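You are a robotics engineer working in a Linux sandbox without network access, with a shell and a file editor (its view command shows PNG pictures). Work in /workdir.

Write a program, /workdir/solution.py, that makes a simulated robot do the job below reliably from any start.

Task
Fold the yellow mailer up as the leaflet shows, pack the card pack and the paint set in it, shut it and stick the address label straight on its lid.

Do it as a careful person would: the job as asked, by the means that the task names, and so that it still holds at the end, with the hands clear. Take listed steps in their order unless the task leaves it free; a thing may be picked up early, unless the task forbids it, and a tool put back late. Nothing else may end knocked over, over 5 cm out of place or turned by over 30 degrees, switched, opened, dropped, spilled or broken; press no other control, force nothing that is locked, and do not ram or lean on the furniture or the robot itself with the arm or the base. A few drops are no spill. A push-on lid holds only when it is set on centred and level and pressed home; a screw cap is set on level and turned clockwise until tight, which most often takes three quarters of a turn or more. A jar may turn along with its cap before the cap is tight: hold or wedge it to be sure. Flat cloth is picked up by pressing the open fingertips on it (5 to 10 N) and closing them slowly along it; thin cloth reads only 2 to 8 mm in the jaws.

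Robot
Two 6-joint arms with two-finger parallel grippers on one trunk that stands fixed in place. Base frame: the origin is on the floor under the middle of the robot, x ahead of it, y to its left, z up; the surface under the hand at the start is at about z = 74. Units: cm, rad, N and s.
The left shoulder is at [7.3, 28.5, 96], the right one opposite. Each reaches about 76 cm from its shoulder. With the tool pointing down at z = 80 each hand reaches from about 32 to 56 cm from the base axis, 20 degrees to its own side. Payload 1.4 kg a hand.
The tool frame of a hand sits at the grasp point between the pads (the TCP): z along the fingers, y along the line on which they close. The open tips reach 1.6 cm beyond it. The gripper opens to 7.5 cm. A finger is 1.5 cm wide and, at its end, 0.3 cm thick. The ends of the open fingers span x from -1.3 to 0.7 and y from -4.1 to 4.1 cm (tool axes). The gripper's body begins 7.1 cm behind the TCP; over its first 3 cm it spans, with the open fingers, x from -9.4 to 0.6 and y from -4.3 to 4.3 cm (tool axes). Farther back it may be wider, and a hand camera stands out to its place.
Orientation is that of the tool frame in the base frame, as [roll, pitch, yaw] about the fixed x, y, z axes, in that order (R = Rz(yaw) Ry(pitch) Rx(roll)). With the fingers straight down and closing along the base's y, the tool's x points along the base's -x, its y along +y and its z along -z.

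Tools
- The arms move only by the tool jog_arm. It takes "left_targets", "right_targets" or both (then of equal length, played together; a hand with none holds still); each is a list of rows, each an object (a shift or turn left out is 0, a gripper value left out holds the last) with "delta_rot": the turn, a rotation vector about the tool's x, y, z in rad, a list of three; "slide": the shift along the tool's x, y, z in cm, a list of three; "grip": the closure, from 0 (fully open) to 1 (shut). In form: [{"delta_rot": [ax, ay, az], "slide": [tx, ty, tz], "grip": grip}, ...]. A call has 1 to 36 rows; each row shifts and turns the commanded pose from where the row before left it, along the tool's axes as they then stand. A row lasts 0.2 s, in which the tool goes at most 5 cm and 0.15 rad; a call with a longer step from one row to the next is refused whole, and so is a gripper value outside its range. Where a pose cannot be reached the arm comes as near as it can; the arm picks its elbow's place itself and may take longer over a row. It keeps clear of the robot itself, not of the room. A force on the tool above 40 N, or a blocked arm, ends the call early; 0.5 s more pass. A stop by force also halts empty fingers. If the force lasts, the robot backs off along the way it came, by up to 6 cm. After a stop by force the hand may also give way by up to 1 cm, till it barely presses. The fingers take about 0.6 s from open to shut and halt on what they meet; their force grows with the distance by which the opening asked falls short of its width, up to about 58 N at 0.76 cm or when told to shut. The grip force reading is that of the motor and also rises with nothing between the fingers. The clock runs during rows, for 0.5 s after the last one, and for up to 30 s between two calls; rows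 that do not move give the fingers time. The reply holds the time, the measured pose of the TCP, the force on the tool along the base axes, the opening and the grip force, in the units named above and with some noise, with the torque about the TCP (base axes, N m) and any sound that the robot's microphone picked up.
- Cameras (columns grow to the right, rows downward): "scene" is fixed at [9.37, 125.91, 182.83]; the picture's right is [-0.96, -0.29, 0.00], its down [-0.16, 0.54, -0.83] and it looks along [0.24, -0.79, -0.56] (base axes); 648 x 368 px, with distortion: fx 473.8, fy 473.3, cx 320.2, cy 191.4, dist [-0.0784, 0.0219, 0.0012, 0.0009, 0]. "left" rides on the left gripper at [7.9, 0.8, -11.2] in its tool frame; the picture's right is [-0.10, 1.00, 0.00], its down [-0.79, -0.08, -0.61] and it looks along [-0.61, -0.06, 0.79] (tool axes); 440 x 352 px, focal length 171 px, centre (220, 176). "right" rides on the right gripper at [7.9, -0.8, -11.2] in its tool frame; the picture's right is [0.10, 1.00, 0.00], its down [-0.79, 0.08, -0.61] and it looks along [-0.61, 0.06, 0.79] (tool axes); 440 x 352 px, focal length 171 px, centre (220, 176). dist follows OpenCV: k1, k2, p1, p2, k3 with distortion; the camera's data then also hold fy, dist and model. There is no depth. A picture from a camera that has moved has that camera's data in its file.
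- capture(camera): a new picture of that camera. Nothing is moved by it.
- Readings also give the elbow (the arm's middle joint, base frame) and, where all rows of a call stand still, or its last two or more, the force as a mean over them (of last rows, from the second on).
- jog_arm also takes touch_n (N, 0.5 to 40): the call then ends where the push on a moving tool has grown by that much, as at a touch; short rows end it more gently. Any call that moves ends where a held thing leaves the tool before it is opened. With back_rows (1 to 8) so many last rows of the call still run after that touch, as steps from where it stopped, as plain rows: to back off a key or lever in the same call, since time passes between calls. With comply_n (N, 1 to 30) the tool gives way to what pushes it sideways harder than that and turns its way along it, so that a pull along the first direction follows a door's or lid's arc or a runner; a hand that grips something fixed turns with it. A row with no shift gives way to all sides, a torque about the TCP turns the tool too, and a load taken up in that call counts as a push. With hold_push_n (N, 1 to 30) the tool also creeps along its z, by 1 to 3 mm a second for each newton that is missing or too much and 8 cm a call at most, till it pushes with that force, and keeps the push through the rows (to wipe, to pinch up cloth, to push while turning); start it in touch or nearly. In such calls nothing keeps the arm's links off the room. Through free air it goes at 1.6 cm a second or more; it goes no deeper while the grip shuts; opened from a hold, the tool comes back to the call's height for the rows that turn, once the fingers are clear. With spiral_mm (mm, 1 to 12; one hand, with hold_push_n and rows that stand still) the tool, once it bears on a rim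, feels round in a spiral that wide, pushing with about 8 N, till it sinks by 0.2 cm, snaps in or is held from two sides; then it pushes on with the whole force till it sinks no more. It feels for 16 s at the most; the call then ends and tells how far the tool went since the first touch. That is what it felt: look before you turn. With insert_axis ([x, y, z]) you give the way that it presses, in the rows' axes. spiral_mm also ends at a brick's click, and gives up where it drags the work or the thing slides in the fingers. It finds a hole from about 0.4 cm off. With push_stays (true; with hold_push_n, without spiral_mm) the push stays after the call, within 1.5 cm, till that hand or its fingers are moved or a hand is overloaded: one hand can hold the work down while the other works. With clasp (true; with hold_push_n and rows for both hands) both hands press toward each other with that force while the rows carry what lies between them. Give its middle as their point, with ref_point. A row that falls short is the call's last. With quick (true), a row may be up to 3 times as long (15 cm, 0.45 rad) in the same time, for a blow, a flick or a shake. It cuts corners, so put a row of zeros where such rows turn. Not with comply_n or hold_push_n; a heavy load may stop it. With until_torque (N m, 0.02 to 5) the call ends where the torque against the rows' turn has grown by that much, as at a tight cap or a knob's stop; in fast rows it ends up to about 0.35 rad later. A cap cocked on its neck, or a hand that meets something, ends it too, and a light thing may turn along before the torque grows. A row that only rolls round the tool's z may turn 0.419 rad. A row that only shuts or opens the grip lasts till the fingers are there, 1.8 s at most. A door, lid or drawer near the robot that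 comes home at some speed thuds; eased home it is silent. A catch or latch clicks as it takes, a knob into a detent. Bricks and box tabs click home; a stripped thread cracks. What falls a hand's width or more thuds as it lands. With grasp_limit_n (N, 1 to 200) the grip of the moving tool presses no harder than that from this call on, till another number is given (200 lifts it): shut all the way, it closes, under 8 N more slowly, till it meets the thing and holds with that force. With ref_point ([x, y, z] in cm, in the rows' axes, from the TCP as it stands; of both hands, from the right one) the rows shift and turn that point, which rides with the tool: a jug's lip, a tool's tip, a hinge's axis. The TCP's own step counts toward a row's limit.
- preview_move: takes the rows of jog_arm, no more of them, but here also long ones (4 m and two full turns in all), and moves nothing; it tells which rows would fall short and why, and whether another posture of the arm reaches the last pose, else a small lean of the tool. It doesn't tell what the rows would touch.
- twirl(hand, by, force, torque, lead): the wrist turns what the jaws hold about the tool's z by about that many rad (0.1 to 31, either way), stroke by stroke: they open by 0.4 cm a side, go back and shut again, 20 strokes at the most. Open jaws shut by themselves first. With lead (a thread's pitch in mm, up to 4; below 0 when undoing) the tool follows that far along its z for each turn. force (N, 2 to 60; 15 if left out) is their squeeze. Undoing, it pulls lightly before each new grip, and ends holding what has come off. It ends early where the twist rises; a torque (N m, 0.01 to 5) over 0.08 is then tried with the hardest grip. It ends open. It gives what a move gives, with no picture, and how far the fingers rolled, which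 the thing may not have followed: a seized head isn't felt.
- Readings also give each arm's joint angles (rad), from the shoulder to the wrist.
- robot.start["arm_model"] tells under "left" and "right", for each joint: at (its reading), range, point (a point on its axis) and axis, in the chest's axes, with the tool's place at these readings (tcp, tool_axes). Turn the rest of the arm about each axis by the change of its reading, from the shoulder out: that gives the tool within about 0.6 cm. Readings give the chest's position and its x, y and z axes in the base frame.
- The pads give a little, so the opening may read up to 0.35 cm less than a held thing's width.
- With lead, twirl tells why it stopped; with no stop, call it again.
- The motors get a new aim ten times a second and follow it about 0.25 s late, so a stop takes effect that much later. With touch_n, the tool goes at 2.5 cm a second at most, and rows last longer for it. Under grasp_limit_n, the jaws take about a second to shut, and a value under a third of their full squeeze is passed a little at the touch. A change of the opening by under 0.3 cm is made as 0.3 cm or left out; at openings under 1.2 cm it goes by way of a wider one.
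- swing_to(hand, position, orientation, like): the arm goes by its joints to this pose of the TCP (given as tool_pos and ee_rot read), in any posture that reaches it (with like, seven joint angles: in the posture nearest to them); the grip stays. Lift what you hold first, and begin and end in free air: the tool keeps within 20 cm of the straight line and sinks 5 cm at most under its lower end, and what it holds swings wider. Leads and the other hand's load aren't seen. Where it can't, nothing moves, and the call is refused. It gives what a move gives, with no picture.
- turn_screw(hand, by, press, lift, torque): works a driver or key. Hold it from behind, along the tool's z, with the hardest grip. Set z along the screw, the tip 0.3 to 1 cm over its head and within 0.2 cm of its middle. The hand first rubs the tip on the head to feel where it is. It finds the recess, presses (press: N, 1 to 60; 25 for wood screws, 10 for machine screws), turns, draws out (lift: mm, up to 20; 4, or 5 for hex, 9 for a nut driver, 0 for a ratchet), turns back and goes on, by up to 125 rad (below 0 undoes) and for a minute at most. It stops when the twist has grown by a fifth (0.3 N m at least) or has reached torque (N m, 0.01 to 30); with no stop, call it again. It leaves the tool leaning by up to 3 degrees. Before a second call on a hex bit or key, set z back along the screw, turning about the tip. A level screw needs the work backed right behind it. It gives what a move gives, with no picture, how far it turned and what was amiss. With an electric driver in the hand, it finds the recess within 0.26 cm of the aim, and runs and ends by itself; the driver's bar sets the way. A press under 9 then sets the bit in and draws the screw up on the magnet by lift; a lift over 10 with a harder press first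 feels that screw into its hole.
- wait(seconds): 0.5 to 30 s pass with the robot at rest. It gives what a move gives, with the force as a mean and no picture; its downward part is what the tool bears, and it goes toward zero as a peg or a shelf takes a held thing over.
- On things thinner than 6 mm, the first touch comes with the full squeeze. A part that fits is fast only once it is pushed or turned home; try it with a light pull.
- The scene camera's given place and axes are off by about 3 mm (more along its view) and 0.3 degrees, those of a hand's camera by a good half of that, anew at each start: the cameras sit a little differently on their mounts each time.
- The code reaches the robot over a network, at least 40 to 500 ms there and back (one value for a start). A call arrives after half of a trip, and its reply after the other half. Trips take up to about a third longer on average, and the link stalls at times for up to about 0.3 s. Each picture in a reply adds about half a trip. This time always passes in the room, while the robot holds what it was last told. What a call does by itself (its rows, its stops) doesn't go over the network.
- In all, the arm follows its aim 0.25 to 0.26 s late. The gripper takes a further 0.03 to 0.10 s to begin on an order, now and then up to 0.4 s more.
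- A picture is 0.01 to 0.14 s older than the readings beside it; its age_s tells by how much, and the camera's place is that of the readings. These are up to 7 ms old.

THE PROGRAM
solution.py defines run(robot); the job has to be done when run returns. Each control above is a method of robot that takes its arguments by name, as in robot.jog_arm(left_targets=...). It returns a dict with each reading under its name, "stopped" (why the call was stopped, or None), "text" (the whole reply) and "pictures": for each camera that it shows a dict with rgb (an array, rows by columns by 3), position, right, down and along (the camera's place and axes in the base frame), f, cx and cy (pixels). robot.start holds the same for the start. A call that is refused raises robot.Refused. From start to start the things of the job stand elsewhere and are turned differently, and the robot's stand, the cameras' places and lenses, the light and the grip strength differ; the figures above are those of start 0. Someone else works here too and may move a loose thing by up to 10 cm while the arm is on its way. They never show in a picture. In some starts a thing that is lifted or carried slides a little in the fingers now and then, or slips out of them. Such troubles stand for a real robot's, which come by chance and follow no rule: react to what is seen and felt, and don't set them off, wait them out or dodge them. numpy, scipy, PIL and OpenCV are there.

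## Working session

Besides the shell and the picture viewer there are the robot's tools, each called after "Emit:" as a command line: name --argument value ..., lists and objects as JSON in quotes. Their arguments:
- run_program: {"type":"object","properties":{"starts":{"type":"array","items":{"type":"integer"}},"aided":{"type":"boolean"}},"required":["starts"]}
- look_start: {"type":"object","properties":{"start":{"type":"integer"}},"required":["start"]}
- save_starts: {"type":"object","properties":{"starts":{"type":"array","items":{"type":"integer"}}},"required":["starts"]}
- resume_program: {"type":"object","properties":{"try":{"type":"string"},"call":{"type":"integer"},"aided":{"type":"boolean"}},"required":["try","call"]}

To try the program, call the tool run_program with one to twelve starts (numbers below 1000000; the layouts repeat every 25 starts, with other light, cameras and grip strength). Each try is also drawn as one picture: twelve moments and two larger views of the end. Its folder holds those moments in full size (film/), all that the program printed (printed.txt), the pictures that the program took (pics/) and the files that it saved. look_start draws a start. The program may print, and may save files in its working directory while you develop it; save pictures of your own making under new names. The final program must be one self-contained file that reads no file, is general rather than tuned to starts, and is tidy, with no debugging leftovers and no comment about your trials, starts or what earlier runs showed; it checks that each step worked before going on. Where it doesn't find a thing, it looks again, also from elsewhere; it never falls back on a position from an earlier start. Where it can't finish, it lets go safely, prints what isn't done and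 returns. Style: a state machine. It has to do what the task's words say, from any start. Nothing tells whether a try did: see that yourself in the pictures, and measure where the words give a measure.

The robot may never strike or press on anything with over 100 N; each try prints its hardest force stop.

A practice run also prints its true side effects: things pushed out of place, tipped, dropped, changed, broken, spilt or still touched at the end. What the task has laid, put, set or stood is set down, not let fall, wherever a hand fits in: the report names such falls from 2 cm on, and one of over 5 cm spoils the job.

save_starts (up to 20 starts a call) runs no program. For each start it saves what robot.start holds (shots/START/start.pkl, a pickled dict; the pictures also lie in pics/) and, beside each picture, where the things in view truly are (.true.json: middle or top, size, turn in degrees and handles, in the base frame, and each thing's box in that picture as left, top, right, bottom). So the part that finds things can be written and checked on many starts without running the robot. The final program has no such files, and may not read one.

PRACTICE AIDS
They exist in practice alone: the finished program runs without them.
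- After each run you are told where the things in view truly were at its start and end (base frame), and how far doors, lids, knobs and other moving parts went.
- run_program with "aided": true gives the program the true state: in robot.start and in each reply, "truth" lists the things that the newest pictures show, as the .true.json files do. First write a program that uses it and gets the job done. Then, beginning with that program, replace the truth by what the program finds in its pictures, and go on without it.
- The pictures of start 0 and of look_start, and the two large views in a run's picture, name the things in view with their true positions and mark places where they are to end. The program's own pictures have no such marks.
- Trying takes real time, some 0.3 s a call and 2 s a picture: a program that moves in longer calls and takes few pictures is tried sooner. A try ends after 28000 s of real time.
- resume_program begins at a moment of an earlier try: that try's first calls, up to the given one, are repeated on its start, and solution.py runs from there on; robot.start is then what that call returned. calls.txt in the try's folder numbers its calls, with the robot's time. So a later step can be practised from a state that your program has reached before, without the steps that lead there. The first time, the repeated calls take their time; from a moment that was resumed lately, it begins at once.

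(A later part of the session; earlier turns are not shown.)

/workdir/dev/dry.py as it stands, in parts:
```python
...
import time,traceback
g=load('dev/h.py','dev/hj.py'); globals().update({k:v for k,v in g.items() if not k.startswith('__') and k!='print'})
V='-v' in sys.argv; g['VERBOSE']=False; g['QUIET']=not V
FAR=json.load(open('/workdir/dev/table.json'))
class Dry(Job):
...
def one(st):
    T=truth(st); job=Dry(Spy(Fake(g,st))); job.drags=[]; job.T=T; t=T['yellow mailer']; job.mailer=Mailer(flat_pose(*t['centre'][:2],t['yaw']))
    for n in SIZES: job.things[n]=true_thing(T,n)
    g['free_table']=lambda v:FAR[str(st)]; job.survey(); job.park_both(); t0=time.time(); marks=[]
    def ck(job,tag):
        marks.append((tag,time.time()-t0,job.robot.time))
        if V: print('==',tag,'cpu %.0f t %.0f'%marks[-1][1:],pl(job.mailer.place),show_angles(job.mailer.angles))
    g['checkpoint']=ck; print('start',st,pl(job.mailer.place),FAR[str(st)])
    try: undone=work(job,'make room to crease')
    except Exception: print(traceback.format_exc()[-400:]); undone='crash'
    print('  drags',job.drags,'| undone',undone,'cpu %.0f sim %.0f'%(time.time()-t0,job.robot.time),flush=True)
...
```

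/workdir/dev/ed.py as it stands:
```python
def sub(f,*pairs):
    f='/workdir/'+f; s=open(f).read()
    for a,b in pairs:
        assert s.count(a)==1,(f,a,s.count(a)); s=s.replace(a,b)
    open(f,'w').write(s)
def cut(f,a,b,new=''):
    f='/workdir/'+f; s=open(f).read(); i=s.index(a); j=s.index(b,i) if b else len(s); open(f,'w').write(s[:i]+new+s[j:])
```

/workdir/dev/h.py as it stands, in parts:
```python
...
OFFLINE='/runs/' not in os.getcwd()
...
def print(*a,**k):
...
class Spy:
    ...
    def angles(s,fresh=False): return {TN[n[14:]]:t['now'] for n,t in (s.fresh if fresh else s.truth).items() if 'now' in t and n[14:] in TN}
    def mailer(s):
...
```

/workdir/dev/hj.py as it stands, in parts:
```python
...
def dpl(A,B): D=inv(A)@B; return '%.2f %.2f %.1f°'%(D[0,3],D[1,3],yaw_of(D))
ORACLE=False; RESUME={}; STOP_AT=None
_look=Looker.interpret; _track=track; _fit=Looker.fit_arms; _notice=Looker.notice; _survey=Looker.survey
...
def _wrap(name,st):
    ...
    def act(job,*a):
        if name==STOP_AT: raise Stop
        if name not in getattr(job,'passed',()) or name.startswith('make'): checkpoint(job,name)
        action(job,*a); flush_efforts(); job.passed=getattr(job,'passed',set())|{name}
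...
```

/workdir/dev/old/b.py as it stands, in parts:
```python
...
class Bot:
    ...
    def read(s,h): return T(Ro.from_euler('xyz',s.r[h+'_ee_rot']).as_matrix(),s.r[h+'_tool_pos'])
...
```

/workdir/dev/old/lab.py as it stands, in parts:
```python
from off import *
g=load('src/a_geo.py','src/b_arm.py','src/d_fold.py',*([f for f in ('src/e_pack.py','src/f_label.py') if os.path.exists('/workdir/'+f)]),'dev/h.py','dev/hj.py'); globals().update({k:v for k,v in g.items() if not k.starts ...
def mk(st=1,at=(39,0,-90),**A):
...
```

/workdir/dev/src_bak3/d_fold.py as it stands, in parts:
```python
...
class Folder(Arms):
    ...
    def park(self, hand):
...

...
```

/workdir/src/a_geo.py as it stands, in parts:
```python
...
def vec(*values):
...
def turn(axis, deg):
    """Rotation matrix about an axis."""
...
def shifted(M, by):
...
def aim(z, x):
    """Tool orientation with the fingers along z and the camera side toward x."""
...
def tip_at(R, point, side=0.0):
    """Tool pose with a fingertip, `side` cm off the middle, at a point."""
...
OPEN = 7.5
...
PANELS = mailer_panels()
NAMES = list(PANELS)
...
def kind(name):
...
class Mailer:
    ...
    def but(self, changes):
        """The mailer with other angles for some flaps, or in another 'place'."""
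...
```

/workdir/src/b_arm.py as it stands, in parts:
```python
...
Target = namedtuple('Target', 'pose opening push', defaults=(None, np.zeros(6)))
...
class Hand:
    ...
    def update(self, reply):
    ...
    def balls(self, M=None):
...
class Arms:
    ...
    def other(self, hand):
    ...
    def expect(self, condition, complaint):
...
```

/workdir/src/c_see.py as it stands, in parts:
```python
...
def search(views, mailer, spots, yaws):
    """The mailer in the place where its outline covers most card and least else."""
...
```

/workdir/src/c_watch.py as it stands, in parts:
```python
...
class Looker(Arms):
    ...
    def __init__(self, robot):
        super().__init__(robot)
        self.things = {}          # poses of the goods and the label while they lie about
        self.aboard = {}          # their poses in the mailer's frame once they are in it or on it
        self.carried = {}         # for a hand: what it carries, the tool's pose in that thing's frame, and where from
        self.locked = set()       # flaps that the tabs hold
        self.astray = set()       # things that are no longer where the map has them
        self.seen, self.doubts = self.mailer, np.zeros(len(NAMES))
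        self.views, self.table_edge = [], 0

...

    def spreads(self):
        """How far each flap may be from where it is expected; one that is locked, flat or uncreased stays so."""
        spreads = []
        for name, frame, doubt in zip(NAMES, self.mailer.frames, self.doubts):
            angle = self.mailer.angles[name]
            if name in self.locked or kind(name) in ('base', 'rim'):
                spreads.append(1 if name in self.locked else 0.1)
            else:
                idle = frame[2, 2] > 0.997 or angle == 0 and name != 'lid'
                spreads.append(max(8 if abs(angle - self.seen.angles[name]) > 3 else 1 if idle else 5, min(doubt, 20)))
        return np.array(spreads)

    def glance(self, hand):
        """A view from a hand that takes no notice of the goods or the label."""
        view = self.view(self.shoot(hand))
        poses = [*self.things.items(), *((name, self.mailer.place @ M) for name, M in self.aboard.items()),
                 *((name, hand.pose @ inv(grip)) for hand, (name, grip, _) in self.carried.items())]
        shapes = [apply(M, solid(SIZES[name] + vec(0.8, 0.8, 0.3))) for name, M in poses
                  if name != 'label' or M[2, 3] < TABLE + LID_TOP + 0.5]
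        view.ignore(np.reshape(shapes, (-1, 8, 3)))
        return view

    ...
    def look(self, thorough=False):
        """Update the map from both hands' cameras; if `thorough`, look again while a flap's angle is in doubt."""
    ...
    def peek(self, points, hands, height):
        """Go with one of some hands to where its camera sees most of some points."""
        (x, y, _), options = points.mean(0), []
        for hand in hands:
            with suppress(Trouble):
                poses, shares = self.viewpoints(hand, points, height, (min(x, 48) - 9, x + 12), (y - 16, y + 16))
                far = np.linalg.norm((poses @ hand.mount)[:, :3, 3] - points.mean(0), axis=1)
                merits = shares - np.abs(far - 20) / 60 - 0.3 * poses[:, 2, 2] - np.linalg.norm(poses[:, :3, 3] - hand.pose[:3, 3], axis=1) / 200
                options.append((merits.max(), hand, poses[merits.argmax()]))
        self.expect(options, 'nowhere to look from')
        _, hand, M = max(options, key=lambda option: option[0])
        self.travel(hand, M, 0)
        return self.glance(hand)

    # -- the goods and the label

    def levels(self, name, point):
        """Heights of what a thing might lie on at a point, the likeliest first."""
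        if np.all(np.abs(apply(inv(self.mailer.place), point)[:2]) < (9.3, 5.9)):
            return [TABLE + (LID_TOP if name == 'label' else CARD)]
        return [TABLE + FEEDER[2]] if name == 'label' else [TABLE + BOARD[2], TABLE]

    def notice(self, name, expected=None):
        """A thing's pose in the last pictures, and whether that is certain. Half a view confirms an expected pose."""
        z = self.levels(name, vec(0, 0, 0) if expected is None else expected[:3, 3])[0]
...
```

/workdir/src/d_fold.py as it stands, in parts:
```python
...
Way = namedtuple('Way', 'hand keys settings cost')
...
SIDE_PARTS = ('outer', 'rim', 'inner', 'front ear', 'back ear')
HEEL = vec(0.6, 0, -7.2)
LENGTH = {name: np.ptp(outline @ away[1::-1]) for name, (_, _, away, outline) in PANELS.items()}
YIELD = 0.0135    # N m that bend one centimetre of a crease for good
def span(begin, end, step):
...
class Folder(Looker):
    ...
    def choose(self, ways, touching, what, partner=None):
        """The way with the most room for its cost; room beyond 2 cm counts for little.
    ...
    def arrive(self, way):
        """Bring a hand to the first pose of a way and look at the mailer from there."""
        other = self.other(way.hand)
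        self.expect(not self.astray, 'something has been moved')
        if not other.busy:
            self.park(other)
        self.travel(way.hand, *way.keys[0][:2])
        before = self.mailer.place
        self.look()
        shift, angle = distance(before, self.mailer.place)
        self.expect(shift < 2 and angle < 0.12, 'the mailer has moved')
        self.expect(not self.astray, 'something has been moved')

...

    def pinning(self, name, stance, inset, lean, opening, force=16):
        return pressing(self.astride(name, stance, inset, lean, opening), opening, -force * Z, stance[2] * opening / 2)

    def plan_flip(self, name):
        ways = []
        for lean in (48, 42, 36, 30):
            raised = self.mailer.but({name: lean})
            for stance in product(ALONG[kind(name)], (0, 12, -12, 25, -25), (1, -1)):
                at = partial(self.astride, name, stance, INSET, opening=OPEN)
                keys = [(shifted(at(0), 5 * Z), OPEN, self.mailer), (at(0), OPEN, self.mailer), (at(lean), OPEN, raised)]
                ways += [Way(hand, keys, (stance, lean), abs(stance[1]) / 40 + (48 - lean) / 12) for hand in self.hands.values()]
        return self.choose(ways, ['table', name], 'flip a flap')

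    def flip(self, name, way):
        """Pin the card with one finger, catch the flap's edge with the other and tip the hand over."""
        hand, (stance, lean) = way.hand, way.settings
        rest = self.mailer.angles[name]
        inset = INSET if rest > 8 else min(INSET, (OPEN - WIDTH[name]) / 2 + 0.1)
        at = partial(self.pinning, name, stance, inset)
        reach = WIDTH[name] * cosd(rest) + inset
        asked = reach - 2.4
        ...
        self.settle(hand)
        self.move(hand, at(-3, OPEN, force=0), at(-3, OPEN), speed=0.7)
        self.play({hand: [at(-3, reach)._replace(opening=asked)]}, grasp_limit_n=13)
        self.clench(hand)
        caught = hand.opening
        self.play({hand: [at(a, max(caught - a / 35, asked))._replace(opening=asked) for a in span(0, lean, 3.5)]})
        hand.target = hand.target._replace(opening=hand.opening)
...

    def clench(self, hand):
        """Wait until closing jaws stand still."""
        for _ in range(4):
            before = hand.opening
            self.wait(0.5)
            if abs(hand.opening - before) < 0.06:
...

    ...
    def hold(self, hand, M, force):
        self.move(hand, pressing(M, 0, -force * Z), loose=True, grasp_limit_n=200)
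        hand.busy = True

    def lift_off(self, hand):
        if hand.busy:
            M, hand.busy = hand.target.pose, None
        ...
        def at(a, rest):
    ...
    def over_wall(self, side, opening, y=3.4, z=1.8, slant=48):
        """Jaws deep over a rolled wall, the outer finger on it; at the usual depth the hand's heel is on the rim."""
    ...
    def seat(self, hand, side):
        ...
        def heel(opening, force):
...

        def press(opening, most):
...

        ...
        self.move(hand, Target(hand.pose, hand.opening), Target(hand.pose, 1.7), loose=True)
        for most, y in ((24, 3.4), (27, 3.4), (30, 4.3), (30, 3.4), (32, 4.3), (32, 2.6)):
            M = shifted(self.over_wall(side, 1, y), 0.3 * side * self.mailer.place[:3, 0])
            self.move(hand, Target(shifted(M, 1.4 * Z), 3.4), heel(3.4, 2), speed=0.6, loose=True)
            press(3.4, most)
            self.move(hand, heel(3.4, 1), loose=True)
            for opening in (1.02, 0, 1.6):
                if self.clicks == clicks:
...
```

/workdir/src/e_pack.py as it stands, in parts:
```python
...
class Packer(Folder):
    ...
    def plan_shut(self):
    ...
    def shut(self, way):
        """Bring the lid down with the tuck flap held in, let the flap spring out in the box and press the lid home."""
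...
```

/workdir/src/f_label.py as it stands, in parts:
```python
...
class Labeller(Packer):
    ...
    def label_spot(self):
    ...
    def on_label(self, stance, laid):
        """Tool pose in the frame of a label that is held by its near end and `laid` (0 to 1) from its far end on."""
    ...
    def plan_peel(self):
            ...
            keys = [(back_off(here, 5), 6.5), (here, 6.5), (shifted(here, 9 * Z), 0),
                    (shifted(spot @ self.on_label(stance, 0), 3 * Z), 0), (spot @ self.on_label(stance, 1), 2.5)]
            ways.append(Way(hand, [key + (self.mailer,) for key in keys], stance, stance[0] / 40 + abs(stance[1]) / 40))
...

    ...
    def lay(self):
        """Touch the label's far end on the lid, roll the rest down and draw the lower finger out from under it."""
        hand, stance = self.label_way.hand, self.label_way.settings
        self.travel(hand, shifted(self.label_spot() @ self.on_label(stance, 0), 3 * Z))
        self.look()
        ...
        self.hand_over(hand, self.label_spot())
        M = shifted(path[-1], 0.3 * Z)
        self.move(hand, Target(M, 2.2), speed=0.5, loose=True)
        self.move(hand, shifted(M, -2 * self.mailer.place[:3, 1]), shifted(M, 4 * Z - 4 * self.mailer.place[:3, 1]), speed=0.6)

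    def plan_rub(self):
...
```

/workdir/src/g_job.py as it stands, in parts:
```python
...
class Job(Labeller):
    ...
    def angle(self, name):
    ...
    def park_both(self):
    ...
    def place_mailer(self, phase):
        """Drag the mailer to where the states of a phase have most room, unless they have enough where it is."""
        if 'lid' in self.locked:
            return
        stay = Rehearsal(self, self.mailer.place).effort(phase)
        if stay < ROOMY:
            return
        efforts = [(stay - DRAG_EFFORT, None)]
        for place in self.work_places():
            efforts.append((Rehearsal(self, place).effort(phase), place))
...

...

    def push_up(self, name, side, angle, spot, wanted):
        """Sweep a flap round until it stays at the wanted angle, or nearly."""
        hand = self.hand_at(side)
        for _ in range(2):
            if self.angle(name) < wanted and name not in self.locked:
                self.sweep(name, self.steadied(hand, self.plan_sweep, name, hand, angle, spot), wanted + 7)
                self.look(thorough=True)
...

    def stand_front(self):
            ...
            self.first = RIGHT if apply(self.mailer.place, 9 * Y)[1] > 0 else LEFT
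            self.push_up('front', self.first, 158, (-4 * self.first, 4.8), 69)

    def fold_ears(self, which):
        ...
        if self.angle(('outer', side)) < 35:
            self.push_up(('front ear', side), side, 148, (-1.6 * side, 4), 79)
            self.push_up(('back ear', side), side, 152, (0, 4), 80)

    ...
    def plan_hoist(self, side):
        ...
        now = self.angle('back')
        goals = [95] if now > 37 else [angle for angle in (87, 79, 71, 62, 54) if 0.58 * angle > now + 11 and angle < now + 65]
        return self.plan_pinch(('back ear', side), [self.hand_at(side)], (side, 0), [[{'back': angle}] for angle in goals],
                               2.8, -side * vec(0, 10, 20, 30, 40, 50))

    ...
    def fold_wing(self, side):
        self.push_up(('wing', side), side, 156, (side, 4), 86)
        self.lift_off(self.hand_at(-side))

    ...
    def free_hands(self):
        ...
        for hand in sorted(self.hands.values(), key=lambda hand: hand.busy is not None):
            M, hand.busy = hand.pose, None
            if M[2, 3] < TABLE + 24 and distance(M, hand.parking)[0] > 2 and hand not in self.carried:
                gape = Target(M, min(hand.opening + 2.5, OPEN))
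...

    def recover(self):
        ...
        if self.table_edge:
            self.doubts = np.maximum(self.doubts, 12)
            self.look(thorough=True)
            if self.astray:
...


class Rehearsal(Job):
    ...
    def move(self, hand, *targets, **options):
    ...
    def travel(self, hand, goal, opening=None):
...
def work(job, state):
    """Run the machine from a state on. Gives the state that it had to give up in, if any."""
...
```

View /workdir/v/a.png

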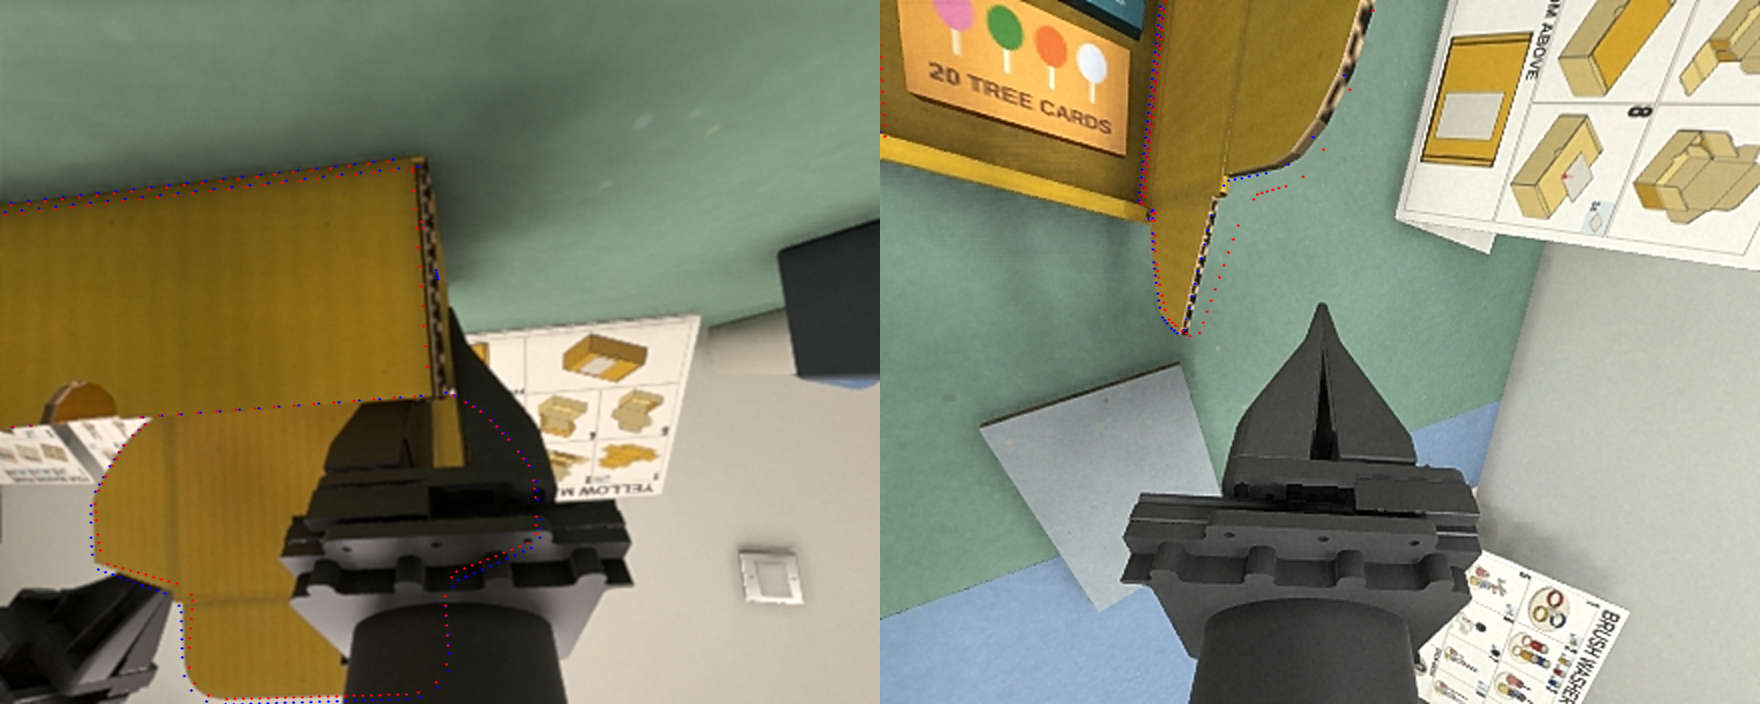

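```bash
cd /workdir && sed -n '/^def agreement/,/^def locate/p' src/c_see.py | head -40; grep -h "LOOK" runs/071_*/out.txt | sed -E 's/.*fit (-?[0-9.]+).*/\1/' | sort -n | head -30 | tr '\n' ' '; grep -h "LOOK" runs/071_start{4,7}/out.txt | grep -vE "ERR *$" | sed -E 's/ LOOK (#[0-9]+).*ERR/\1/; s/Rfe 0>0\(-[0-9]+\)//' | grep -E "[a-z]" | tr '\n' ';' | cut -c1-2600
```

```text
def agreement(views, mailer):
    """How well pictures bear out the mailer's edges; about 0.4 when it is right."""
    found, possible = support(views, [mailer], slice(None))
    return found[0] / (possible[0] + 60)


def locate(views, mailer, spreads, reaches):
-0.47 -0.43 -0.25 -0.25 -0.25 -0.23 -0.21 -0.20 -0.19 -0.17 -0.15 -0.13 -0.13 -0.12 -0.10 -0.08 -0.08 -0.07 -0.05 -0.05 -0.02 -0.02 0.01 0.01 0.06 0.08 0.10 0.11 0.13 0.13 #238  ?Lbe10 ;#250 Lbe 71>78(71) ?Lbe10 ;#266 Rbe 55>67(54) Lfe 0>0(-11)  ?fr14 ;#268 Rbe 55>67(54) Lfe 0>0(-11)  ;#271 fr 76>72(80) Rbe 67>71(54) Lfe 0>0(-11)  ;#276 Rbe 71>72(54)  ;#279 Rbe 72>72(54)  ;#284 Rbe 72>71(54)  ?Rbe9 ;#286 Rbe 72>69(54)  ?Rbe11 ;#288 Rbe 72>69(54)  ?Rbe12 ;#291 Rbe 69>69(54)  ?Rbe18 ;#303 Rbe 69>70(54)  ?Rbe16 ;#305 Rbe 69>70(54)  ?Rbe18 ;#307 Rbe 69>70(54)  ?Rbe17 ;#351 Li 6>4(11) ;#354 Li 4>2(11) ;#366 Li 2>3(11) ;#381 Li 7>4(11) ;#416 fr 89>73(79)  ;#553 Lo 49>45(52) Lr 0>0(38) Li 9>9(64) ?tu12 ?Lfe14 ?Lbe12 ?Lw12 ?Li14 ;#555 Lo 49>89(52) Lr 0>0(38) Li 9>48(64) Lbe 91>91(84) ?tu12 ?Lw12 ?Li17 ;#557 Lo 49>89(52) Lr 0>0(38) Li 9>36(64) Lbe 91>91(84) ?tu12 ?Li10 ;#562 Lfe 94>98(88) Lo 89>100(52) Lr 0>0(38) Li 36>36(64) ?tu13 ?Lbe11 ?Lw12 ?Li10 ;#564 Lfe 94>98(88) Lo 89>98(52) Lr 0>0(38) Li 36>44(64) ?Lbe11 ?Li9 ;#566 Lo 89>83(52) Lr 0>0(38) Lbe 91>95(84) ?Li13 ;#574 Lfe 94>98(88) Lo 83>71(52) Lr 0>0(38) Li 68>81(64) ?tu13 ?Lw12 ?Lo10 ?Li10 ;#576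 Lfe 94>95(88) Lo 83>87(52) Rw 5>-14(0) Lr 0>0(38) ba 45>57(46) li 0>7(-1) ?tu12 ?Rw16 ?Lbe10 ?Lw10 ?Lo11 ?Li9 ;#578 Lo 83>83(52) Lr 0>0(38) ;#583 Lfe 94>95(88) Lo 83>91(52) Lr 0>0(38) ?tu13 ?Lw12 ?Lo10 ;#585 Lfe 94>95(88) Lo 83>94(52) Lr 0>0(38) ?Lo11 ;#587 Lfe 94>95(88) Lo 83>87(52) Lr 0>0(38) Lbe 87>91(84) ;#595 Lfe 95>95(88) Lo 87>87(52) Lr 0>0(38) ?tu13 ?Lw12 ?Lo11 ;#597 Lfe 95>95(88) Lo 87>87(52) Lr 0>0(38) ?Lo10 ;#599 Lfe 95>95(88) Lr 0>0(38) Li 69>103(64) ;#603 Lfe 95>95(88) Lr 0>0(38) Li 103>102(64) ;#613 Lfe 95>95(88) Lr 0>0(38) Li 102>101(64) ;#630 Lr 0>0(38) Li 101>101(64) ;#765 Lr 0>0(42) Li 101>104(62) ?tu13 ?Lfe10 ?Lbe10 ?Lw12 ;#767 Lr 0>0(42) Li 101>105(62) ba 97>69(47) li 4>6(-1) ?tu10 ?Lfe9 ?Lbe17 ?Lw12 ;#769 Lr 0>0(42) Li 101>101(62) tu -4>-8(-0) ;#773 Lr 0>0(42) Li 101>102(62) ;#783 Lr 0>0(42) Li 102>105(62) ;#800 Lr 0>0(42) Li 105>101(61) ;#939 Lr 0>0(41) Li 101>102(62) ?tu14 ?Lfe10 ?Lbe10 ?Lw12 ?Li9 ;#941 Rw 4>-8(-0) Lr 0>0(41) Li 101>105(62) ?Lfe10 ?Lbe10 ;#943 Lfe 89>78(87) Lr 0>0(41) Li 101>101(62) li 4>8(-1) ?Lfe10 ;#947 Lfe 78>74(87) Lr 0>0(41) Li 101>102(62) li 8>8(-1) ?Lfe12 ;#958 Rw 3>6(-0) Lr 0>0(41) Li 102>102(62) ?Lfe11 ;#975 Rw 6>10(-1) Lr 0>0(41) Li 102>102(62) ba 88>76(86) ?Rbe13 ;#1099  ?Rbe10 ;#1110 tu 8>10(-0) ;#1122 tu 10>11(-0) ;#1136 Rfe 86>83(90) ;#1165 Ri 7>10(18) ;#1168 Ri 10>10(18) ;#1239 li -3>-8(-1) ;#1248 li -8>-8(-1) ;#1265 tu 11>14(-0) ;#1268 tu 14>13(-0) ;#1273 tu 13>13(-0) ;#1281 Lw 1>5(-1) ?tu13 ;#1287 tu 2>12(-0) ;#1292 tu 12>16(-0) ;#1297 Rw 93>89(95) li -6>-10(-2) tu 16>20(-0) ;#1302 li -10>-10(-1) tu 20>20(-0) ;#1312 Rw 100>101
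```

```bash
cd /workdir && cat > dev/fronts.py <<'E'
import sys,re,glob
for f in sorted(sum((glob.glob('/workdir/runs/%s_*/out.txt'%r) for r in sys.argv[1:]),[])):
    t=open(f).read(); a=t.find('stand the front wall up'); b=t.find('raise the first side wall'); c=t.find('roll the first side')
    if a<0: continue
    out=[]
    for l in t[a:b].split('\n'):
        if l.startswith(' > sweep'): out.append('|'+re.search(r'\(\((.*?)\)',l).group(1).replace(' ',''))
        elif l.startswith('Could'): out.append('X')
        elif l.startswith('#'): out+=[k+v for k,v in re.findall(r'(fr|[LR]fe)=(\d+)',l)]
    print(f[14:-8],' '.join(out)[:230],'| roll',re.findall(r'fr=\d+',t[c:c+200])[:1])
E
python3 dev/fronts.py 070 071
```

```text
070_start0 |0.0/-0.2,0,-30 |0.0/-0.2,0,-30 fr142 fr79 |0.0/-0.2,0,0 fr143 fr83 |0.0/-0.2,0.35,-90 Lfe34 fr94 Lfe15 fr84 |0.2/-0.2,0.35,-90 Lfe71 fr92 Lfe44 fr83 X |0.2/0.0,0.35,30 |0.2/0.0,0.35,30 Lfe162 fr74 Lfe89 |0.2/-0.4,0,0 | roll ['fr=83']
070_start1 |0.0/0.2,0,90 X |0.0/0.2,0,90 |0.0/0.2,0,90 fr142 fr78 |0.0/0.2,0,60 fr143 fr82 |0.0/0.2,0.35,90 Rfe29 fr95 Rfe12 fr83 |0.0/0.4,0.35,90 Rfe157 fr75 Rfe86 |0.0/0.2,0,0 | roll ['fr=82']
070_start11 |0.0/-0.2,0,0 |0.0/-0.2,0,0 fr143 fr79 |0.0/-0.2,0,0 fr145 fr84 |0.4/0.0,0.35,30 Lfe160 fr74 Lfe87 |0.2/-0.4,0,0 | roll ['fr=84']
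070_start15 |0.0/-0.2,0,-90 |0.0/-0.2,0,-90 fr143 fr80 |0.0/-0.2,0.35,-90 Lfe29 fr95 Lfe13 fr80 |0.2/-0.2,0.35,-90 Lfe42 fr93 Lfe21 fr80 X |0.2/-0.2,0.35,-90 |0.2/-0.2,0.35,-90 Lfe63 fr92 Lfe33 fr80 |0.0/0.0,0.35,60 Lfe162 fr72 Lfe90 |0.0/-0. | roll ['fr=80']
070_start2 |0.0/-0.2,0,-90 |0.0/-0.2,0,-90 fr141 fr78 |0.0/0.0,0,30 fr143 fr83 |0.0/-0.2,0.35,-90 Lfe32 fr94 Lfe14 fr83 |0.0/-0.4,0.35,-90 Lfe158 fr75 Lfe86 |0.2/-0.2,0,0 | roll ['fr=83']
070_start21 |0.0/0.2,0,90 |0.0/0.2,0,90 fr141 fr77 |0.0/0.0,0,0 fr142 fr82 |0.0/0.2,0.35,90 Rfe29 fr95 Rfe12 fr82 |0.0/0.4,0.35,90 Rfe159 fr75 Rfe86 |0.2/0.2,0,0 | roll ['fr=82']
070_start8 |0.0/0.2,0,90 |0.0/0.2,0,90 fr141 fr78 |0.0/0.2,0,30 fr143 fr83 |0.0/0.2,0.35,90 Rfe32 fr94 Rfe15 fr84 |0.0/0.2,0.35,90 Rfe36 fr94 Rfe17 fr84 X |0.0/0.4,0.35,90 |0.0/0.4,0.35,90 Rfe161 fr74 Rfe89 |0.0/0.2,0,0 | roll ['fr=83']
071_start10 |0.0/-0.2,0,-90 |0.0/-0.2,0,-90 fr139 fr78 |0.0/-0.2,0.42,-90 Lfe160 fr70 Lfe89 |0.2/-0.2,0,0 | roll ['fr=78']
071_start4 |0.0/-0.2,0,-60 |0.0/-0.4,0,-60 fr144 fr80 |0.2/-0.4,0.42,-90 Lfe171 fr70 Lfe94 |0.0/-0.2,0,0 | roll ['fr=79']
071_start7 |0.0/-0.2,0,0 |0.0/-0.2,0,0 fr142 fr78 |0.2/-0.4,0.42,-90 Lfe164 fr71 Lfe90 |0.2/-0.4,0,0 | roll ['fr=78']
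```

```bash
cd /workdir && cp -r src dev/src_bak6 && cat > /tmp/e3.py <<'E'
import sys; sys.path.insert(0,'/workdir/dev')
from ed import *
sub('src/d_fold.py',
("""        self.travel(way.hand, *way.keys[0][:2])
        before = self.mailer.place
        self.look()
""","""        self.travel(way.hand, *way.keys[0][:2])
        before = self.mailer.place
        self.look()
        self.bent.update(name for name in NAMES if np.ptp([key[2].angles[name] for key in way.keys]) > 3)
"""),
("""                ways += [Way(hand, keys, (stance, lean), abs(stance[1]) / 40 + (48 - lean) / 12) for hand in self.hands.values()]
""","""                cost = abs(stance[1]) * LENGTH[name] / 320 + (48 - lean) / 12
                ways += [Way(hand, keys, (stance, lean), cost) for hand in self.hands.values()]
"""),
("def pinning(self, name, stance, inset, lean, opening, force=16):","def pinning(self, name, stance, inset, lean, opening, force=18):"),
('''    def flip(self, name, way):
        """Pin the card with one finger, catch the flap's edge with the other and tip the hand over."""
''','''    def flip(self, name, way, dip):
        """Pin the card with one finger, catch the flap's edge with the other and tip the hand over.

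        The hand begins `dip` degrees the other way, so that the outer finger bears on the table."""
'''),
("self.move(hand, at(-3, OPEN, force=0), at(-3, OPEN), speed=0.7)","self.move(hand, at(-3, OPEN, force=0), at(-dip, OPEN), speed=0.7)"),
("[at(-3, reach)._replace(opening=asked)]","[at(-dip, reach)._replace(opening=asked)]"),
("for a in span(0, lean, 3.5)]})","for a in span(-1, lean, 3.5)]})"),
("""        hand.busy = True
        for _ in range(8):
""","""        hand.busy = True
        self.mailer = self.mailer.but(dict(zip(product(SIDE_PARTS, [side]), SPRUNG_BACK)))
        for _ in range(8):
"""),
("HEEL = vec(0.6, 0, -7.2)\n","SPRUNG_BACK = (52, 40, 62)    # outer wall, rim and inner wall after a roll, unless the tabs hold them\nHEEL = vec(0.6, 0, -7.2)\n"),
("""        for most, y in ((24, 3.4), (27, 3.4), (30, 4.3), (30, 3.4), (32, 4.3), (32, 2.6)):
            M = shifted(self.over_wall(side, 1, y), 0.3 * side * self.mailer.place[:3, 0])
            self.move(hand, Target(shifted(M, 1.4 * Z), 3.4), heel(3.4, 2), speed=0.6, loose=True)
            press(3.4, most)
            self.move(hand, heel(3.4, 1), loose=True)
""","""        for most, y, aside in ((26, 3.4, 0.3), (29, 3.4, -0.4), (31, 4.3, 0.3), (31, 3.4, -0.8), (32, 4.3, -0.4), (32, 2.6, 0)):
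            M = shifted(self.over_wall(side, 1, y), aside * side * self.mailer.place[:3, 0])
            self.move(hand, Target(shifted(M, 1.4 * Z), 3.4), heel(3.4, 2), speed=0.6, loose=True)
            press(3.4, most)
            M = shifted(M, (0.3 - aside) * side * self.mailer.place[:3, 0])
            self.move(hand, heel(3.4, 1), loose=True)
"""))
sub('src/c_watch.py',
("        self.locked = set()       # flaps that the tabs hold\n","        self.bent = set()         # flaps that have been worked on\n        self.locked = set()       # flaps that the tabs hold\n"))
cut('src/c_watch.py',"    def spreads(self):","    def glance(self, hand):",'''    def spreads(self):
        """How far each flap may be from where it is expected; one that is locked or was never bent stays so."""
        def spread(name, doubt):
            if name in self.locked:
                return 1
            if kind(name) in ('base', 'rim'):
                return 0.1
            if ('back' if name == 'lid' else name) not in self.bent:
                return 1
            return max(8 if abs(self.mailer.angles[name] - self.seen.angles[name]) > 3 else 5, min(doubt, 20))

        return np.array([spread(*pair) for pair in zip(NAMES, self.doubts)])

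''')
sub('src/g_job.py',
("""            for _ in range(4):
                self.flip(name, way)
""","""            for dip in (5.5, 8, 4, 10):
                self.flip(name, way, dip)
"""),
("""    def push_up(self, name, side, angle, spot, wanted):
        \"\"\"Sweep a flap round until it stays at the wanted angle, or nearly.\"\"\"
""","""    def push_up(self, name, side, angle, spot, wanted, usual):
        \"\"\"Sweep a flap round until it stays at the wanted angle, or nearly; `usual` is where a sweep leaves it.\"\"\"
"""),
("angle, spot), wanted + 7)","angle, spot), usual)"),
("self.push_up('front', self.first, 158, (-4 * self.first, 4.8), 69)","self.push_up('front', self.first, 168, (-4 * self.first, 4.8), 82, 84)"),
("(-1.6 * side, 4), 79)","(-1.6 * side, 4), 79, 87)"),
("(0, 4), 80)","(0, 4), 80, 87)"),
("(side, 4), 86)","(side, 4), 86, 93)"),
("""        goals = [95] if now > 37 else [angle for angle in (87, 79, 71, 62, 54) if 0.58 * angle > now + 11 and angle < now + 65]
""","""        goals = [95] * (now > 15) + [angle for angle in (87, 79, 71, 62, 54) if (now + 15) / 0.58 < angle < now + 65]
"""),
("        if 'lid' in self.locked:\n            return\n        stay =","        if self.angle('lid') > 45:\n            return\n        stay ="),
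("""        if 'lid' in self.locked:
            return
        self.shut(self.plan_shut())
        self.park_both()
        self.look(thorough=True)
        self.expect(self.angle('lid') > 82, 'the lid does not stay shut')
""","""        if self.angle('lid') < 82:
            self.shut(self.plan_shut())
            self.park_both()
            self.look(thorough=True)
            self.expect(self.angle('lid') >= 82, 'the lid does not stay shut')
"""),
("""            M, hand.busy = hand.pose, None
            if M[2, 3]""","""            if hand.busy not in (None, True):
                held = hand.busy[0]
                self.mailer = self.mailer.but({name: self.rests[name] for name in (held, PANELS[held][0])})
            M, hand.busy = hand.pose, None
            if M[2, 3]"""),
("            self.doubts = np.maximum(self.doubts, 12)\n","            self.locked.discard('lid')\n            self.doubts = np.maximum(self.doubts, 12)\n"))
sub('src/f_label.py',
("(spot @ self.on_label(stance, 1), 2.5)]","(spot @ self.on_label(stance, 1), 2.5),\n                    (spot @ shifted(self.on_label(stance, 1), (0, -4, 0.3)), 2.5)]"),
('''        """Touch the label's far end on the lid, roll the rest down and draw the lower finger out from under it."""
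        hand, stance = self.label_way.hand, self.label_way.settings
''','''        """Touch the label's far end on the lid and roll the rest down.

        The lower finger sticks to the glue, so the other hand pins the label while that finger is drawn out."""
        hand, stance = self.label_way.hand, self.label_way.settings
        helper = self.other(hand)
        self.park(helper)
'''),
('''        M = shifted(path[-1], 0.3 * Z)
        self.move(hand, Target(M, 2.2), speed=0.5, loose=True)
        self.move(hand, shifted(M, -2 * self.mailer.place[:3, 1]), shifted(M, 4 * Z - 4 * self.mailer.place[:3, 1]), speed=0.6)
''','''        with suppress(Trouble):
            (above, *_), (M, *_) = self.plan_pin(helper).keys
            self.travel(helper, above, 0)
            self.move(helper, shifted(M, 0.7 * Z), M, speed=1.5)
            self.hold(helper, M, 16)
        M, back = shifted(path[-1], 0.3 * Z), -4 * self.mailer.place[:3, 1]
        self.move(hand, Target(M, 2.2), speed=0.5, loose=True)
        self.move(hand, shifted(M, back), shifted(M, back + 4 * Z), speed=0.6, loose=True)
        self.lift_off(helper)

    def plan_pin(self, hand):
        """Shut fingers on the label's far half, clear of the hand at its near end."""
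        ways = []
        for x, y, inward, ahead, roll in product((0, 2), (3, 1), (0.2, 0.5, 0.8), (-0.3, 0, 0.3), range(-90, 91, 30)):
            R = aim(vec(inward * hand.side, ahead, -1), turn(Z, roll) @ -Y)
            M = self.label_spot() @ tip_at(R, (-x * hand.side, y, 0.1))
            keys = [(shifted(M, 5 * Z), 0, self.mailer), (M, 0, self.mailer)]
            ways.append(Way(hand, keys, R, np.hypot(ahead, inward - 0.3) + 0.1 * (x - y + 3)))
        return self.choose(ways, ['lid', 'tuck', 'front', 'back'], 'pin the label', self.other(hand).balls())
'''))
sub('dev/hj.py',("        if name==STOP_AT: raise Stop\n","        if name==STOP_AT or not OFFLINE and job.robot.time>CAP: raise Stop\n"),("ORACLE=False;","CAP=1400; ORACLE=False;"))
E
python3 /tmp/e3.py; grep -n "def but" -A6 src/a_geo.py; cd dev; (timeout 550 python3 dry.py -v 4 10 2>&1 | grep -E "start|ba=[0-9]+\)|pin the|flip|drags|Could|rror" | cut -c1-120) > /tmp/a.txt & (timeout 550 python3 dry.py 0 1 2 5 6 7 8 9 11 12 2>&1 | grep -v "^start" | cut -c1-150) > /tmp/b.txt; wait; cat /tmp/a.txt /tmp/b.txt
```

```text
307:    def but(self, changes):
308-        """The mailer with other angles for some flaps, or in another 'place'."""
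309-        angles = {**self.angles, **changes}
310-        return Mailer(angles.pop('place', self.place), angles)
311-
312-    @cached_property
313-    def frames(self):
start 4 36.9 -1.1 -111 [23.0, 70.0]
 > flip a flap right ((-7, 0, -1), 48) cost 0.8 k2 j4:2.2 Rfe/finger0:2.3
 > flip a flap left ((1, 25, 1), 48) cost 1.1 k2 fr/cam:2.7 table/body:6.1
 > flip a flap left ((1, -25, -1), 48) cost 0.8 k2 fr/cam:4.4 table/body:6.1
 > flip a flap right ((2, 0, 1), 42) cost 1.9 k1 trunk/cam:1.4 Rbe/finger9:2.4
 > flip a flap left ((-2, -12, -1), 48) cost 1.0 k2 Lbe/finger12:2.9 table/body:6.4
TypeError: can't multiply sequence by non-int of type 'numpy.bool'
  drags [] | undone crash cpu 4 sim 234
start 10 41.2 -6.3 -79 [24.0, 70.0]
 > flip a flap left ((4.5, 25, 1), 48) cost 1.8 k2 Lfe/finger0:3.9 j4:4.6
 > flip a flap right ((1, 12, 1), 48) cost 0.2 k2 fr/cam:6.1 table/body:6.4
 > flip a flap right ((1, -25, -1), 48) cost 0.7 k2 fr/cam:5.0 table/body:6.1
 > flip a flap right ((2, 12, 1), 48) cost 1.0 k2 Rbe/finger12:2.9 table/body:6.4
 > flip a flap right ((-2, -12, -1), 48) cost 1.1 k1 feeder/finger12:2.7 Lfe/finger0:3.4
TypeError: can't multiply sequence by non-int of type 'numpy.bool'
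  drags ['40.0 -9.0 -75 fr'] | undone crash cpu 9 sim 243
line 2410, in effort
    action(self, *arguments)
    ~~~~~~^^^^^^^^^^^^^^^^^^
  File "sol", line 2252, in raise_back
    way = self.plan_hoist(side)
  File "sol", line 2236, in plan_hoist
    goals = [95] * (now > 15) + [angle for angle in (87, 79, 71, 62, 54) if (now + 15) / 0.58 < angle < now + 65]
            ~~~~~^~~~~~~~~~~~
TypeError: can't multiply sequence by non-int of type 'numpy.bool'

  drags ['39.0 -11.0 -75 fr'] | undone crash cpu 8 sim 249
line 2410, in effort
    action(self, *arguments)
    ~~~~~~^^^^^^^^^^^^^^^^^^
  File "sol", line 2252, in raise_back
    way = self.plan_hoist(side)
  File "sol", line 2236, in plan_hoist
    goals = [95] * (now > 15) + [angle for angle in (87, 79, 71, 62, 54) if (now + 15) / 0.58 < angle < now + 65]
            ~~~~~^~~~~~~~~~~~
TypeError: can't multiply sequence by non-int of type 'numpy.bool'

  drags [] | undone crash cpu 8 sim 226
line 2410, in effort
    action(self, *arguments)
    ~~~~~~^^^^^^^^^^^^^^^^^^
  File "sol", line 2252, in raise_back
    way = self.plan_hoist(side)
  File "sol", line 2236, in plan_hoist
    goals = [95] * (now > 15) + [angle for angle in (87, 79, 71, 62, 54) if (now + 15) / 0.58 < angle < now + 65]
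            ~~~~~^~~~~~~~~~~~
TypeError: can't multiply sequence by non-int of type 'numpy.bool'

  drags ['38.0 -6.0 -75 fr'] | undone crash cpu 12 sim 249
line 2410, in effort
    action(self, *arguments)
    ~~~~~~^^^^^^^^^^^^^^^^^^
  File "sol", line 2252, in raise_back
    way = self.plan_hoist(side)
  File "sol", line 2236, in plan_hoist
    goals = [95] * (now > 15) + [angle for angle in (87, 79, 71, 62, 54) if (now + 15) / 0.58 < angle < now + 65]
            ~~~~~^~~~~~~~~~~~
TypeError: can't multiply sequence by non-int of type 'numpy.bool'

  drags ['39.0 -12.0 -85 fr'] | undone crash cpu 8 sim 251
line 2410, in effort
    action(self, *arguments)
    ~~~~~~^^^^^^^^^^^^^^^^^^
  File "sol", line 2252, in raise_back
    way = self.plan_hoist(side)
  File "sol", line 2236, in plan_hoist
    goals = [95] * (now > 15) + [angle for angle in (87, 79, 71, 62, 54) if (now + 15) / 0.58 < angle < now + 65]
            ~~~~~^~~~~~~~~~~~
TypeError: can't multiply sequence by non-int of type 'numpy.bool'

  drags [] | undone crash cpu 9 sim 224
line 2410, in effort
    action(self, *arguments)
    ~~~~~~^^^^^^^^^^^^^^^^^^
  File "sol", line 2252, in raise_back
    way = self.plan_hoist(side)
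  File "sol", line 2236, in plan_hoist
    goals = [95] * (now > 15) + [angle for angle in (87, 79, 71, 62, 54) if (now + 15) / 0.58 < angle < now + 65]
            ~~~~~^~~~~~~~~~~~
TypeError: can't multiply sequence by non-int of type 'numpy.bool'

  drags [] | undone crash cpu 5 sim 221
line 2410, in effort
    action(self, *arguments)
    ~~~~~~^^^^^^^^^^^^^^^^^^
  File "sol", line 2252, in raise_back
    way = self.plan_hoist(side)
  File "sol", line 2236, in plan_hoist
    goals = [95] * (now > 15) + [angle for angle in (87, 79, 71, 62, 54) if (now + 15) / 0.58 < angle < now + 65]
            ~~~~~^~~~~~~~~~~~
TypeError: can't multiply sequence by non-int of type 'numpy.bool'

  drags ['39.0 3.0 -100 fr'] | undone crash cpu 8 sim 263
line 2410, in effort
    action(self, *arguments)
    ~~~~~~^^^^^^^^^^^^^^^^^^
  File "sol", line 2252, in raise_back
    way = self.plan_hoist(side)
  File "sol", line 2236, in plan_hoist
    goals = [95] * (now > 15) + [angle for angle in (87, 79, 71, 62, 54) if (now + 15) / 0.58 < angle < now + 65]
            ~~~~~^~~~~~~~~~~~
TypeError: can't multiply sequence by non-int of type 'numpy.bool'

  drags [] | undone crash cpu 7 sim 238
line 2410, in effort
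    action(self, *arguments)
    ~~~~~~^^^^^^^^^^^^^^^^^^
  File "sol", line 2252, in raise_back
    way = self.plan_hoist(side)
  File "sol", line 2236, in plan_hoist
    goals = [95] * (now > 15) + [angle for angle in (87, 79, 71, 62, 54) if (now + 15) / 0.58 < angle < now + 65]
            ~~~~~^~~~~~~~~~~~
TypeError: can't multiply sequence by non-int of type 'numpy.bool'

  drags ['38.0 -7.0 -80 fr'] | undone crash cpu 8 sim 252
line 2410, in effort
    action(self, *arguments)
    ~~~~~~^^^^^^^^^^^^^^^^^^
  File "sol", line 2252, in raise_back
    way = self.plan_hoist(side)
  File "sol", line 2236, in plan_hoist
    goals = [95] * (now > 15) + [angle for angle in (87, 79, 71, 62, 54) if (now + 15) / 0.58 < angle < now + 65]
            ~~~~~^~~~~~~~~~~~
TypeError: can't multiply sequence by non-int of type 'numpy.bool'

  drags ['41.0 0.0 -35 fr', '39.0 4.0 -115 fr'] | undone crash cpu 15 sim 284
```

```bash
cd /workdir && python3 - <<'E'
import sys; sys.path.insert(0,'/workdir/dev')
from ed import *
sub('src/g_job.py',("goals = [95] * (now > 15) + [angle for angle in (87, 79, 71, 62, 54) if (now + 15) / 0.58 < angle < now + 65]","goals = [95] if now > 15 else []\n        goals += [angle for angle in (87, 79, 71, 62, 54) if (now + 15) / 0.58 < angle < now + 65]"))
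sub('dev/dry.py',("    try: undone=work(job,'make room to crease')\n    except Exception: print(traceback.format_exc()[-400:]); undone='crash'","    try: undone=work(job,'make room to crease')\n    except Exception: print(traceback.format_exc()[-300:]); sys.exit()"))
E
cd dev; (timeout 570 python3 dry.py -v 4 10 3 14 15 17 18 21 23 2>&1 | grep -E "start|ba=[0-9]+\)|pin the|drags|Could|rror" | sed -E 's/ > pinch a flap//' | cut -c1-110) > /tmp/a.txt & (timeout 570 python3 dry.py 0 1 2 5 6 7 8 9 11 12 13 16 19 20 22 24 2>&1 | grep -v "^start" | cut -c1-150) > /tmp/b.txt; wait; head -50 /tmp/a.txt; head -30 /tmp/b.txt
```

```text
start 4 36.9 -1.1 -111 [23.0, 70.0]
 right ((0, -10, 1), 2.8, 82.9, (ba=62)) cost 1.3 k3 other:1.8 Rfe/cam:1.9
 right ((0, -40, 1), 2.8, 64.9, (ba=87)) cost 1.9 k3 trunk/cam:2.0 Rw/finger12:2.2
 right ((0, -40, 1), 2.8, 64.9, (ba=95)) cost 2.1 k3 trunk/cam:1.3 fr/body:1.7
 > pin the label right yaw -65 tilt 27 cost 0.6 k1 other:4.2 Rw/finger4:6.2
  drags ['39.0 0.0 -80 fr Ri Li Rbe Lbe', '39.0 3.0 -100 fr Ri Li Rbe Lbe'] | undone None cpu 44 sim 815
start 10 41.2 -6.3 -79 [24.0, 70.0]
 right ((1, -0, 1), 2.8, 74.2, (ba=54)) cost 2.5 k0 reach:0.7 j4:1.3
 right ((1, -20, 1), 2.8, 74.2, (ba=71)) cost 2.3 k3 Rfe/cam:2.3 table/cam:2.9
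 right ((0, -30, 1), 2.8, 74.2, (ba=87)) cost 1.8 k3 table/cam:1.9 fr/body:1.9
 right ((0, -40, 1), 2.8, 74.2, (ba=95)) cost 1.9 k3 fr/finger10:1.5 table/cam:2.0
 > pin the label right yaw -36 tilt 27 cost 0.7 k1 other:3.7 Rw/finger4:6.4
  drags ['40.0 -9.0 -75 fr'] | undone None cpu 21 sim 767
start 3 36.5 -7.1 -32 [20.0, 67.0]
 right ((1, -10, 1), 2.8, 69.6, (ba=62)) cost 1.3 k3 Rfe/cam:1.7 table/cam:2.5
 right ((0, -40, 1), 2.8, 69.6, (ba=95)) cost 1.8 k3 fr/finger10:1.7 table/cam:2.1
 > pin the label right yaw -150 tilt 30 cost 2.6 k1 other:0.8 Ri/finger9:2.1
  drags ['37.0 -4.0 -100 Rbe', '41.0 0.0 -90 fr Ri Li Rbe Lbe'] | undone None cpu 37 sim 785
start 14 48.9 -10.4 -113 [28.0, 75.0]
 right ((1, -0, 1), 2.8, 74.2, (ba=54)) cost 1.7 k3 Rfe/cam:1.5 table/cam:2.2
 right ((0, -30, 1), 2.8, 74.2, (ba=87)) cost 1.8 k3 table/cam:1.9 fr/body:1.9
 right ((0, -40, 1), 2.8, 74.2, (ba=95)) cost 1.9 k3 fr/finger10:1.5 table/cam:2.0
 > pin the label right yaw -149 tilt 11 cost 0.6 k1 other:3.5 Rw/finger9:5.0
  drags ['39.0 -10.0 -90 fr'] | undone None cpu 21 sim 776
start 15 34.0 -2.0 -80 [19.0, 65.0]
 left ((-1, 10, -1), 2.8, 82.9, (ba=62)) cost 1.4 k3 other:1.7 Lfe/cam:2.2
 left ((0, 40, -1), 2.8, 64.9, (ba=95)) cost 1.7 k3 fr/body:1.7 table/cam:2.1
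 > pin the label right yaw -150 tilt 30 cost 1.1 k1 Rw/finger9:2.2 other:3.1
  drags ['35.0 0.0 -90 fr Ri Li Rbe Lbe', '41.0 0.0 -90 fr Ri Li Rbe Lbe'] | undone None cpu 41 sim 784
start 17 39.6 10.6 -81 [23.0, 72.0]
 left ((-1, 0, -1), 2.8, 74.2, (ba=54)) cost 1.7 k3 Lfe/cam:1.5 table/cam:2.2
 left ((-1, 20, -1), 2.8, 74.2, (ba=71)) cost 2.3 k3 Lfe/cam:2.3 table/cam:2.9
 left ((0, 30, -1), 2.8, 74.2, (ba=87)) cost 1.8 k3 table/cam:1.9 fr/body:1.9
 left ((0, 40, -1), 2.8, 74.2, (ba=95)) cost 1.9 k3 fr/finger10:1.5 table/cam:2.0
 > pin the label right yaw -8 tilt 30 cost 0.8 k1 other:3.8 ba/cam:5.8
  drags ['39.0 3.0 -100 fr'] | undone None cpu 32 sim 803
start 18 34.6 -13.4 -104 [18.0, 66.0]
 right ((1, -20, 1), 2.8, 74.2, (ba=62)) cost 1.1 k0 j4:2.1 leaflet/link4:6.1
 right ((0, -40, 1), 2.8, 74.2, (ba=79)) cost 2.3 k3 trunk/cam:2.0 Rw/finger12:2.6
 right ((0, -50, 1), 2.8, 74.2, (ba=95)) cost 3.2 k1 Rw/finger12:0.4 board/finger0:9.1
 > pin the label right yaw -8 tilt 30 cost 0.8 k1 other:3.7 ba/cam:5.8
  drags ['39.0 -4.0 -90 fr Ri Li Rbe Lbe'] | undone None cpu 36 sim 784
start 21 44.4 3.1 -106 [28.0, 76.0]
 left ((-1, 0, -1), 2.8, 74.2, (ba=54)) cost 1.7 k3 Lfe/cam:1.5 table/cam:2.2
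 left ((0, 30, -1), 2.8, 74.2, (ba=87)) cost 1.8 k3 table/cam:1.9 fr/body:1.9
 left ((0, 40, -1), 2.8, 74.2, (ba=95)) cost 1.9 k3 fr/finger10:1.5 table/cam:2.0
 > pin the label right yaw -149 tilt 11 cost 0.9 k1 other:2.2 j6:4.9
  drags ['39.0 10.0 -90 fr'] | undone None cpu 21 sim 768
start 23 27.9 -4.4 -97 [19.0, 69.0]
 right ((1, -0, 1), 2.8, 74.2, (ba=54)) cost 1.7 k3 Rfe/cam:1.5 table/cam:2.2
  drags ['39.0 -11.0 -75 fr', '39.0 -6.0 -90 fr Ri Li Rbe Lbe'] | undone None cpu 24 sim 812
  drags [] | undone None cpu 32 sim 753
  drags ['38.0 -6.0 -75 fr'] | undone None cpu 25 sim 785
  drags ['39.0 -12.0 -85 fr', '39.0 -7.0 -90 fr Ri Li Rbe Lbe'] | undone None cpu 27 sim 796
  drags ['41.0 -5.0 -95 fr Ri Li Rbe Lbe'] | undone None cpu 30 sim 777
  drags ['41.0 -8.0 -100 fr Ri Li Rbe Lbe'] | undone None cpu 30 sim 779
  drags ['39.0 3.0 -100 fr'] | undone None cpu 25 sim 808
  drags ['40.0 -3.0 -90 fr Ri Li Rbe Lbe'] | undone None cpu 27 sim 797
  drags ['38.0 -7.0 -80 fr'] | undone None cpu 24 sim 789
  drags ['41.0 0.0 -35 fr', '39.0 4.0 -115 fr', '39.0 2.0 -90 fr Ri Li Rbe Lbe'] | undone None cpu 40 sim 858
  drags ['36.0 -11.0 -90 fr'] | undone None cpu 24 sim 761
  drags ['39.0 -14.0 -90 fr', '39.0 -7.0 -90 fr Ri Li Rbe Lbe'] | undone None cpu 24 sim 792
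  drags ['40.0 1.0 -90 Ri'] | undone None cpu 22 sim 741
  drags ['37.0 -6.0 -75 fr', '39.0 -8.0 -90 fr Ri Li Rbe Lbe'] | undone None cpu 31 sim 778
  drags ['41.0 -3.0 -100 fr Ri Li Rbe Lbe'] | undone None cpu 29 sim 774
  drags ['39.0 2.0 -90 fr Ri Li Rbe Lbe'] | undone None cpu 28 sim 786
```

```bash
cd /workdir && dev/mk
```

```text
(no output)
```

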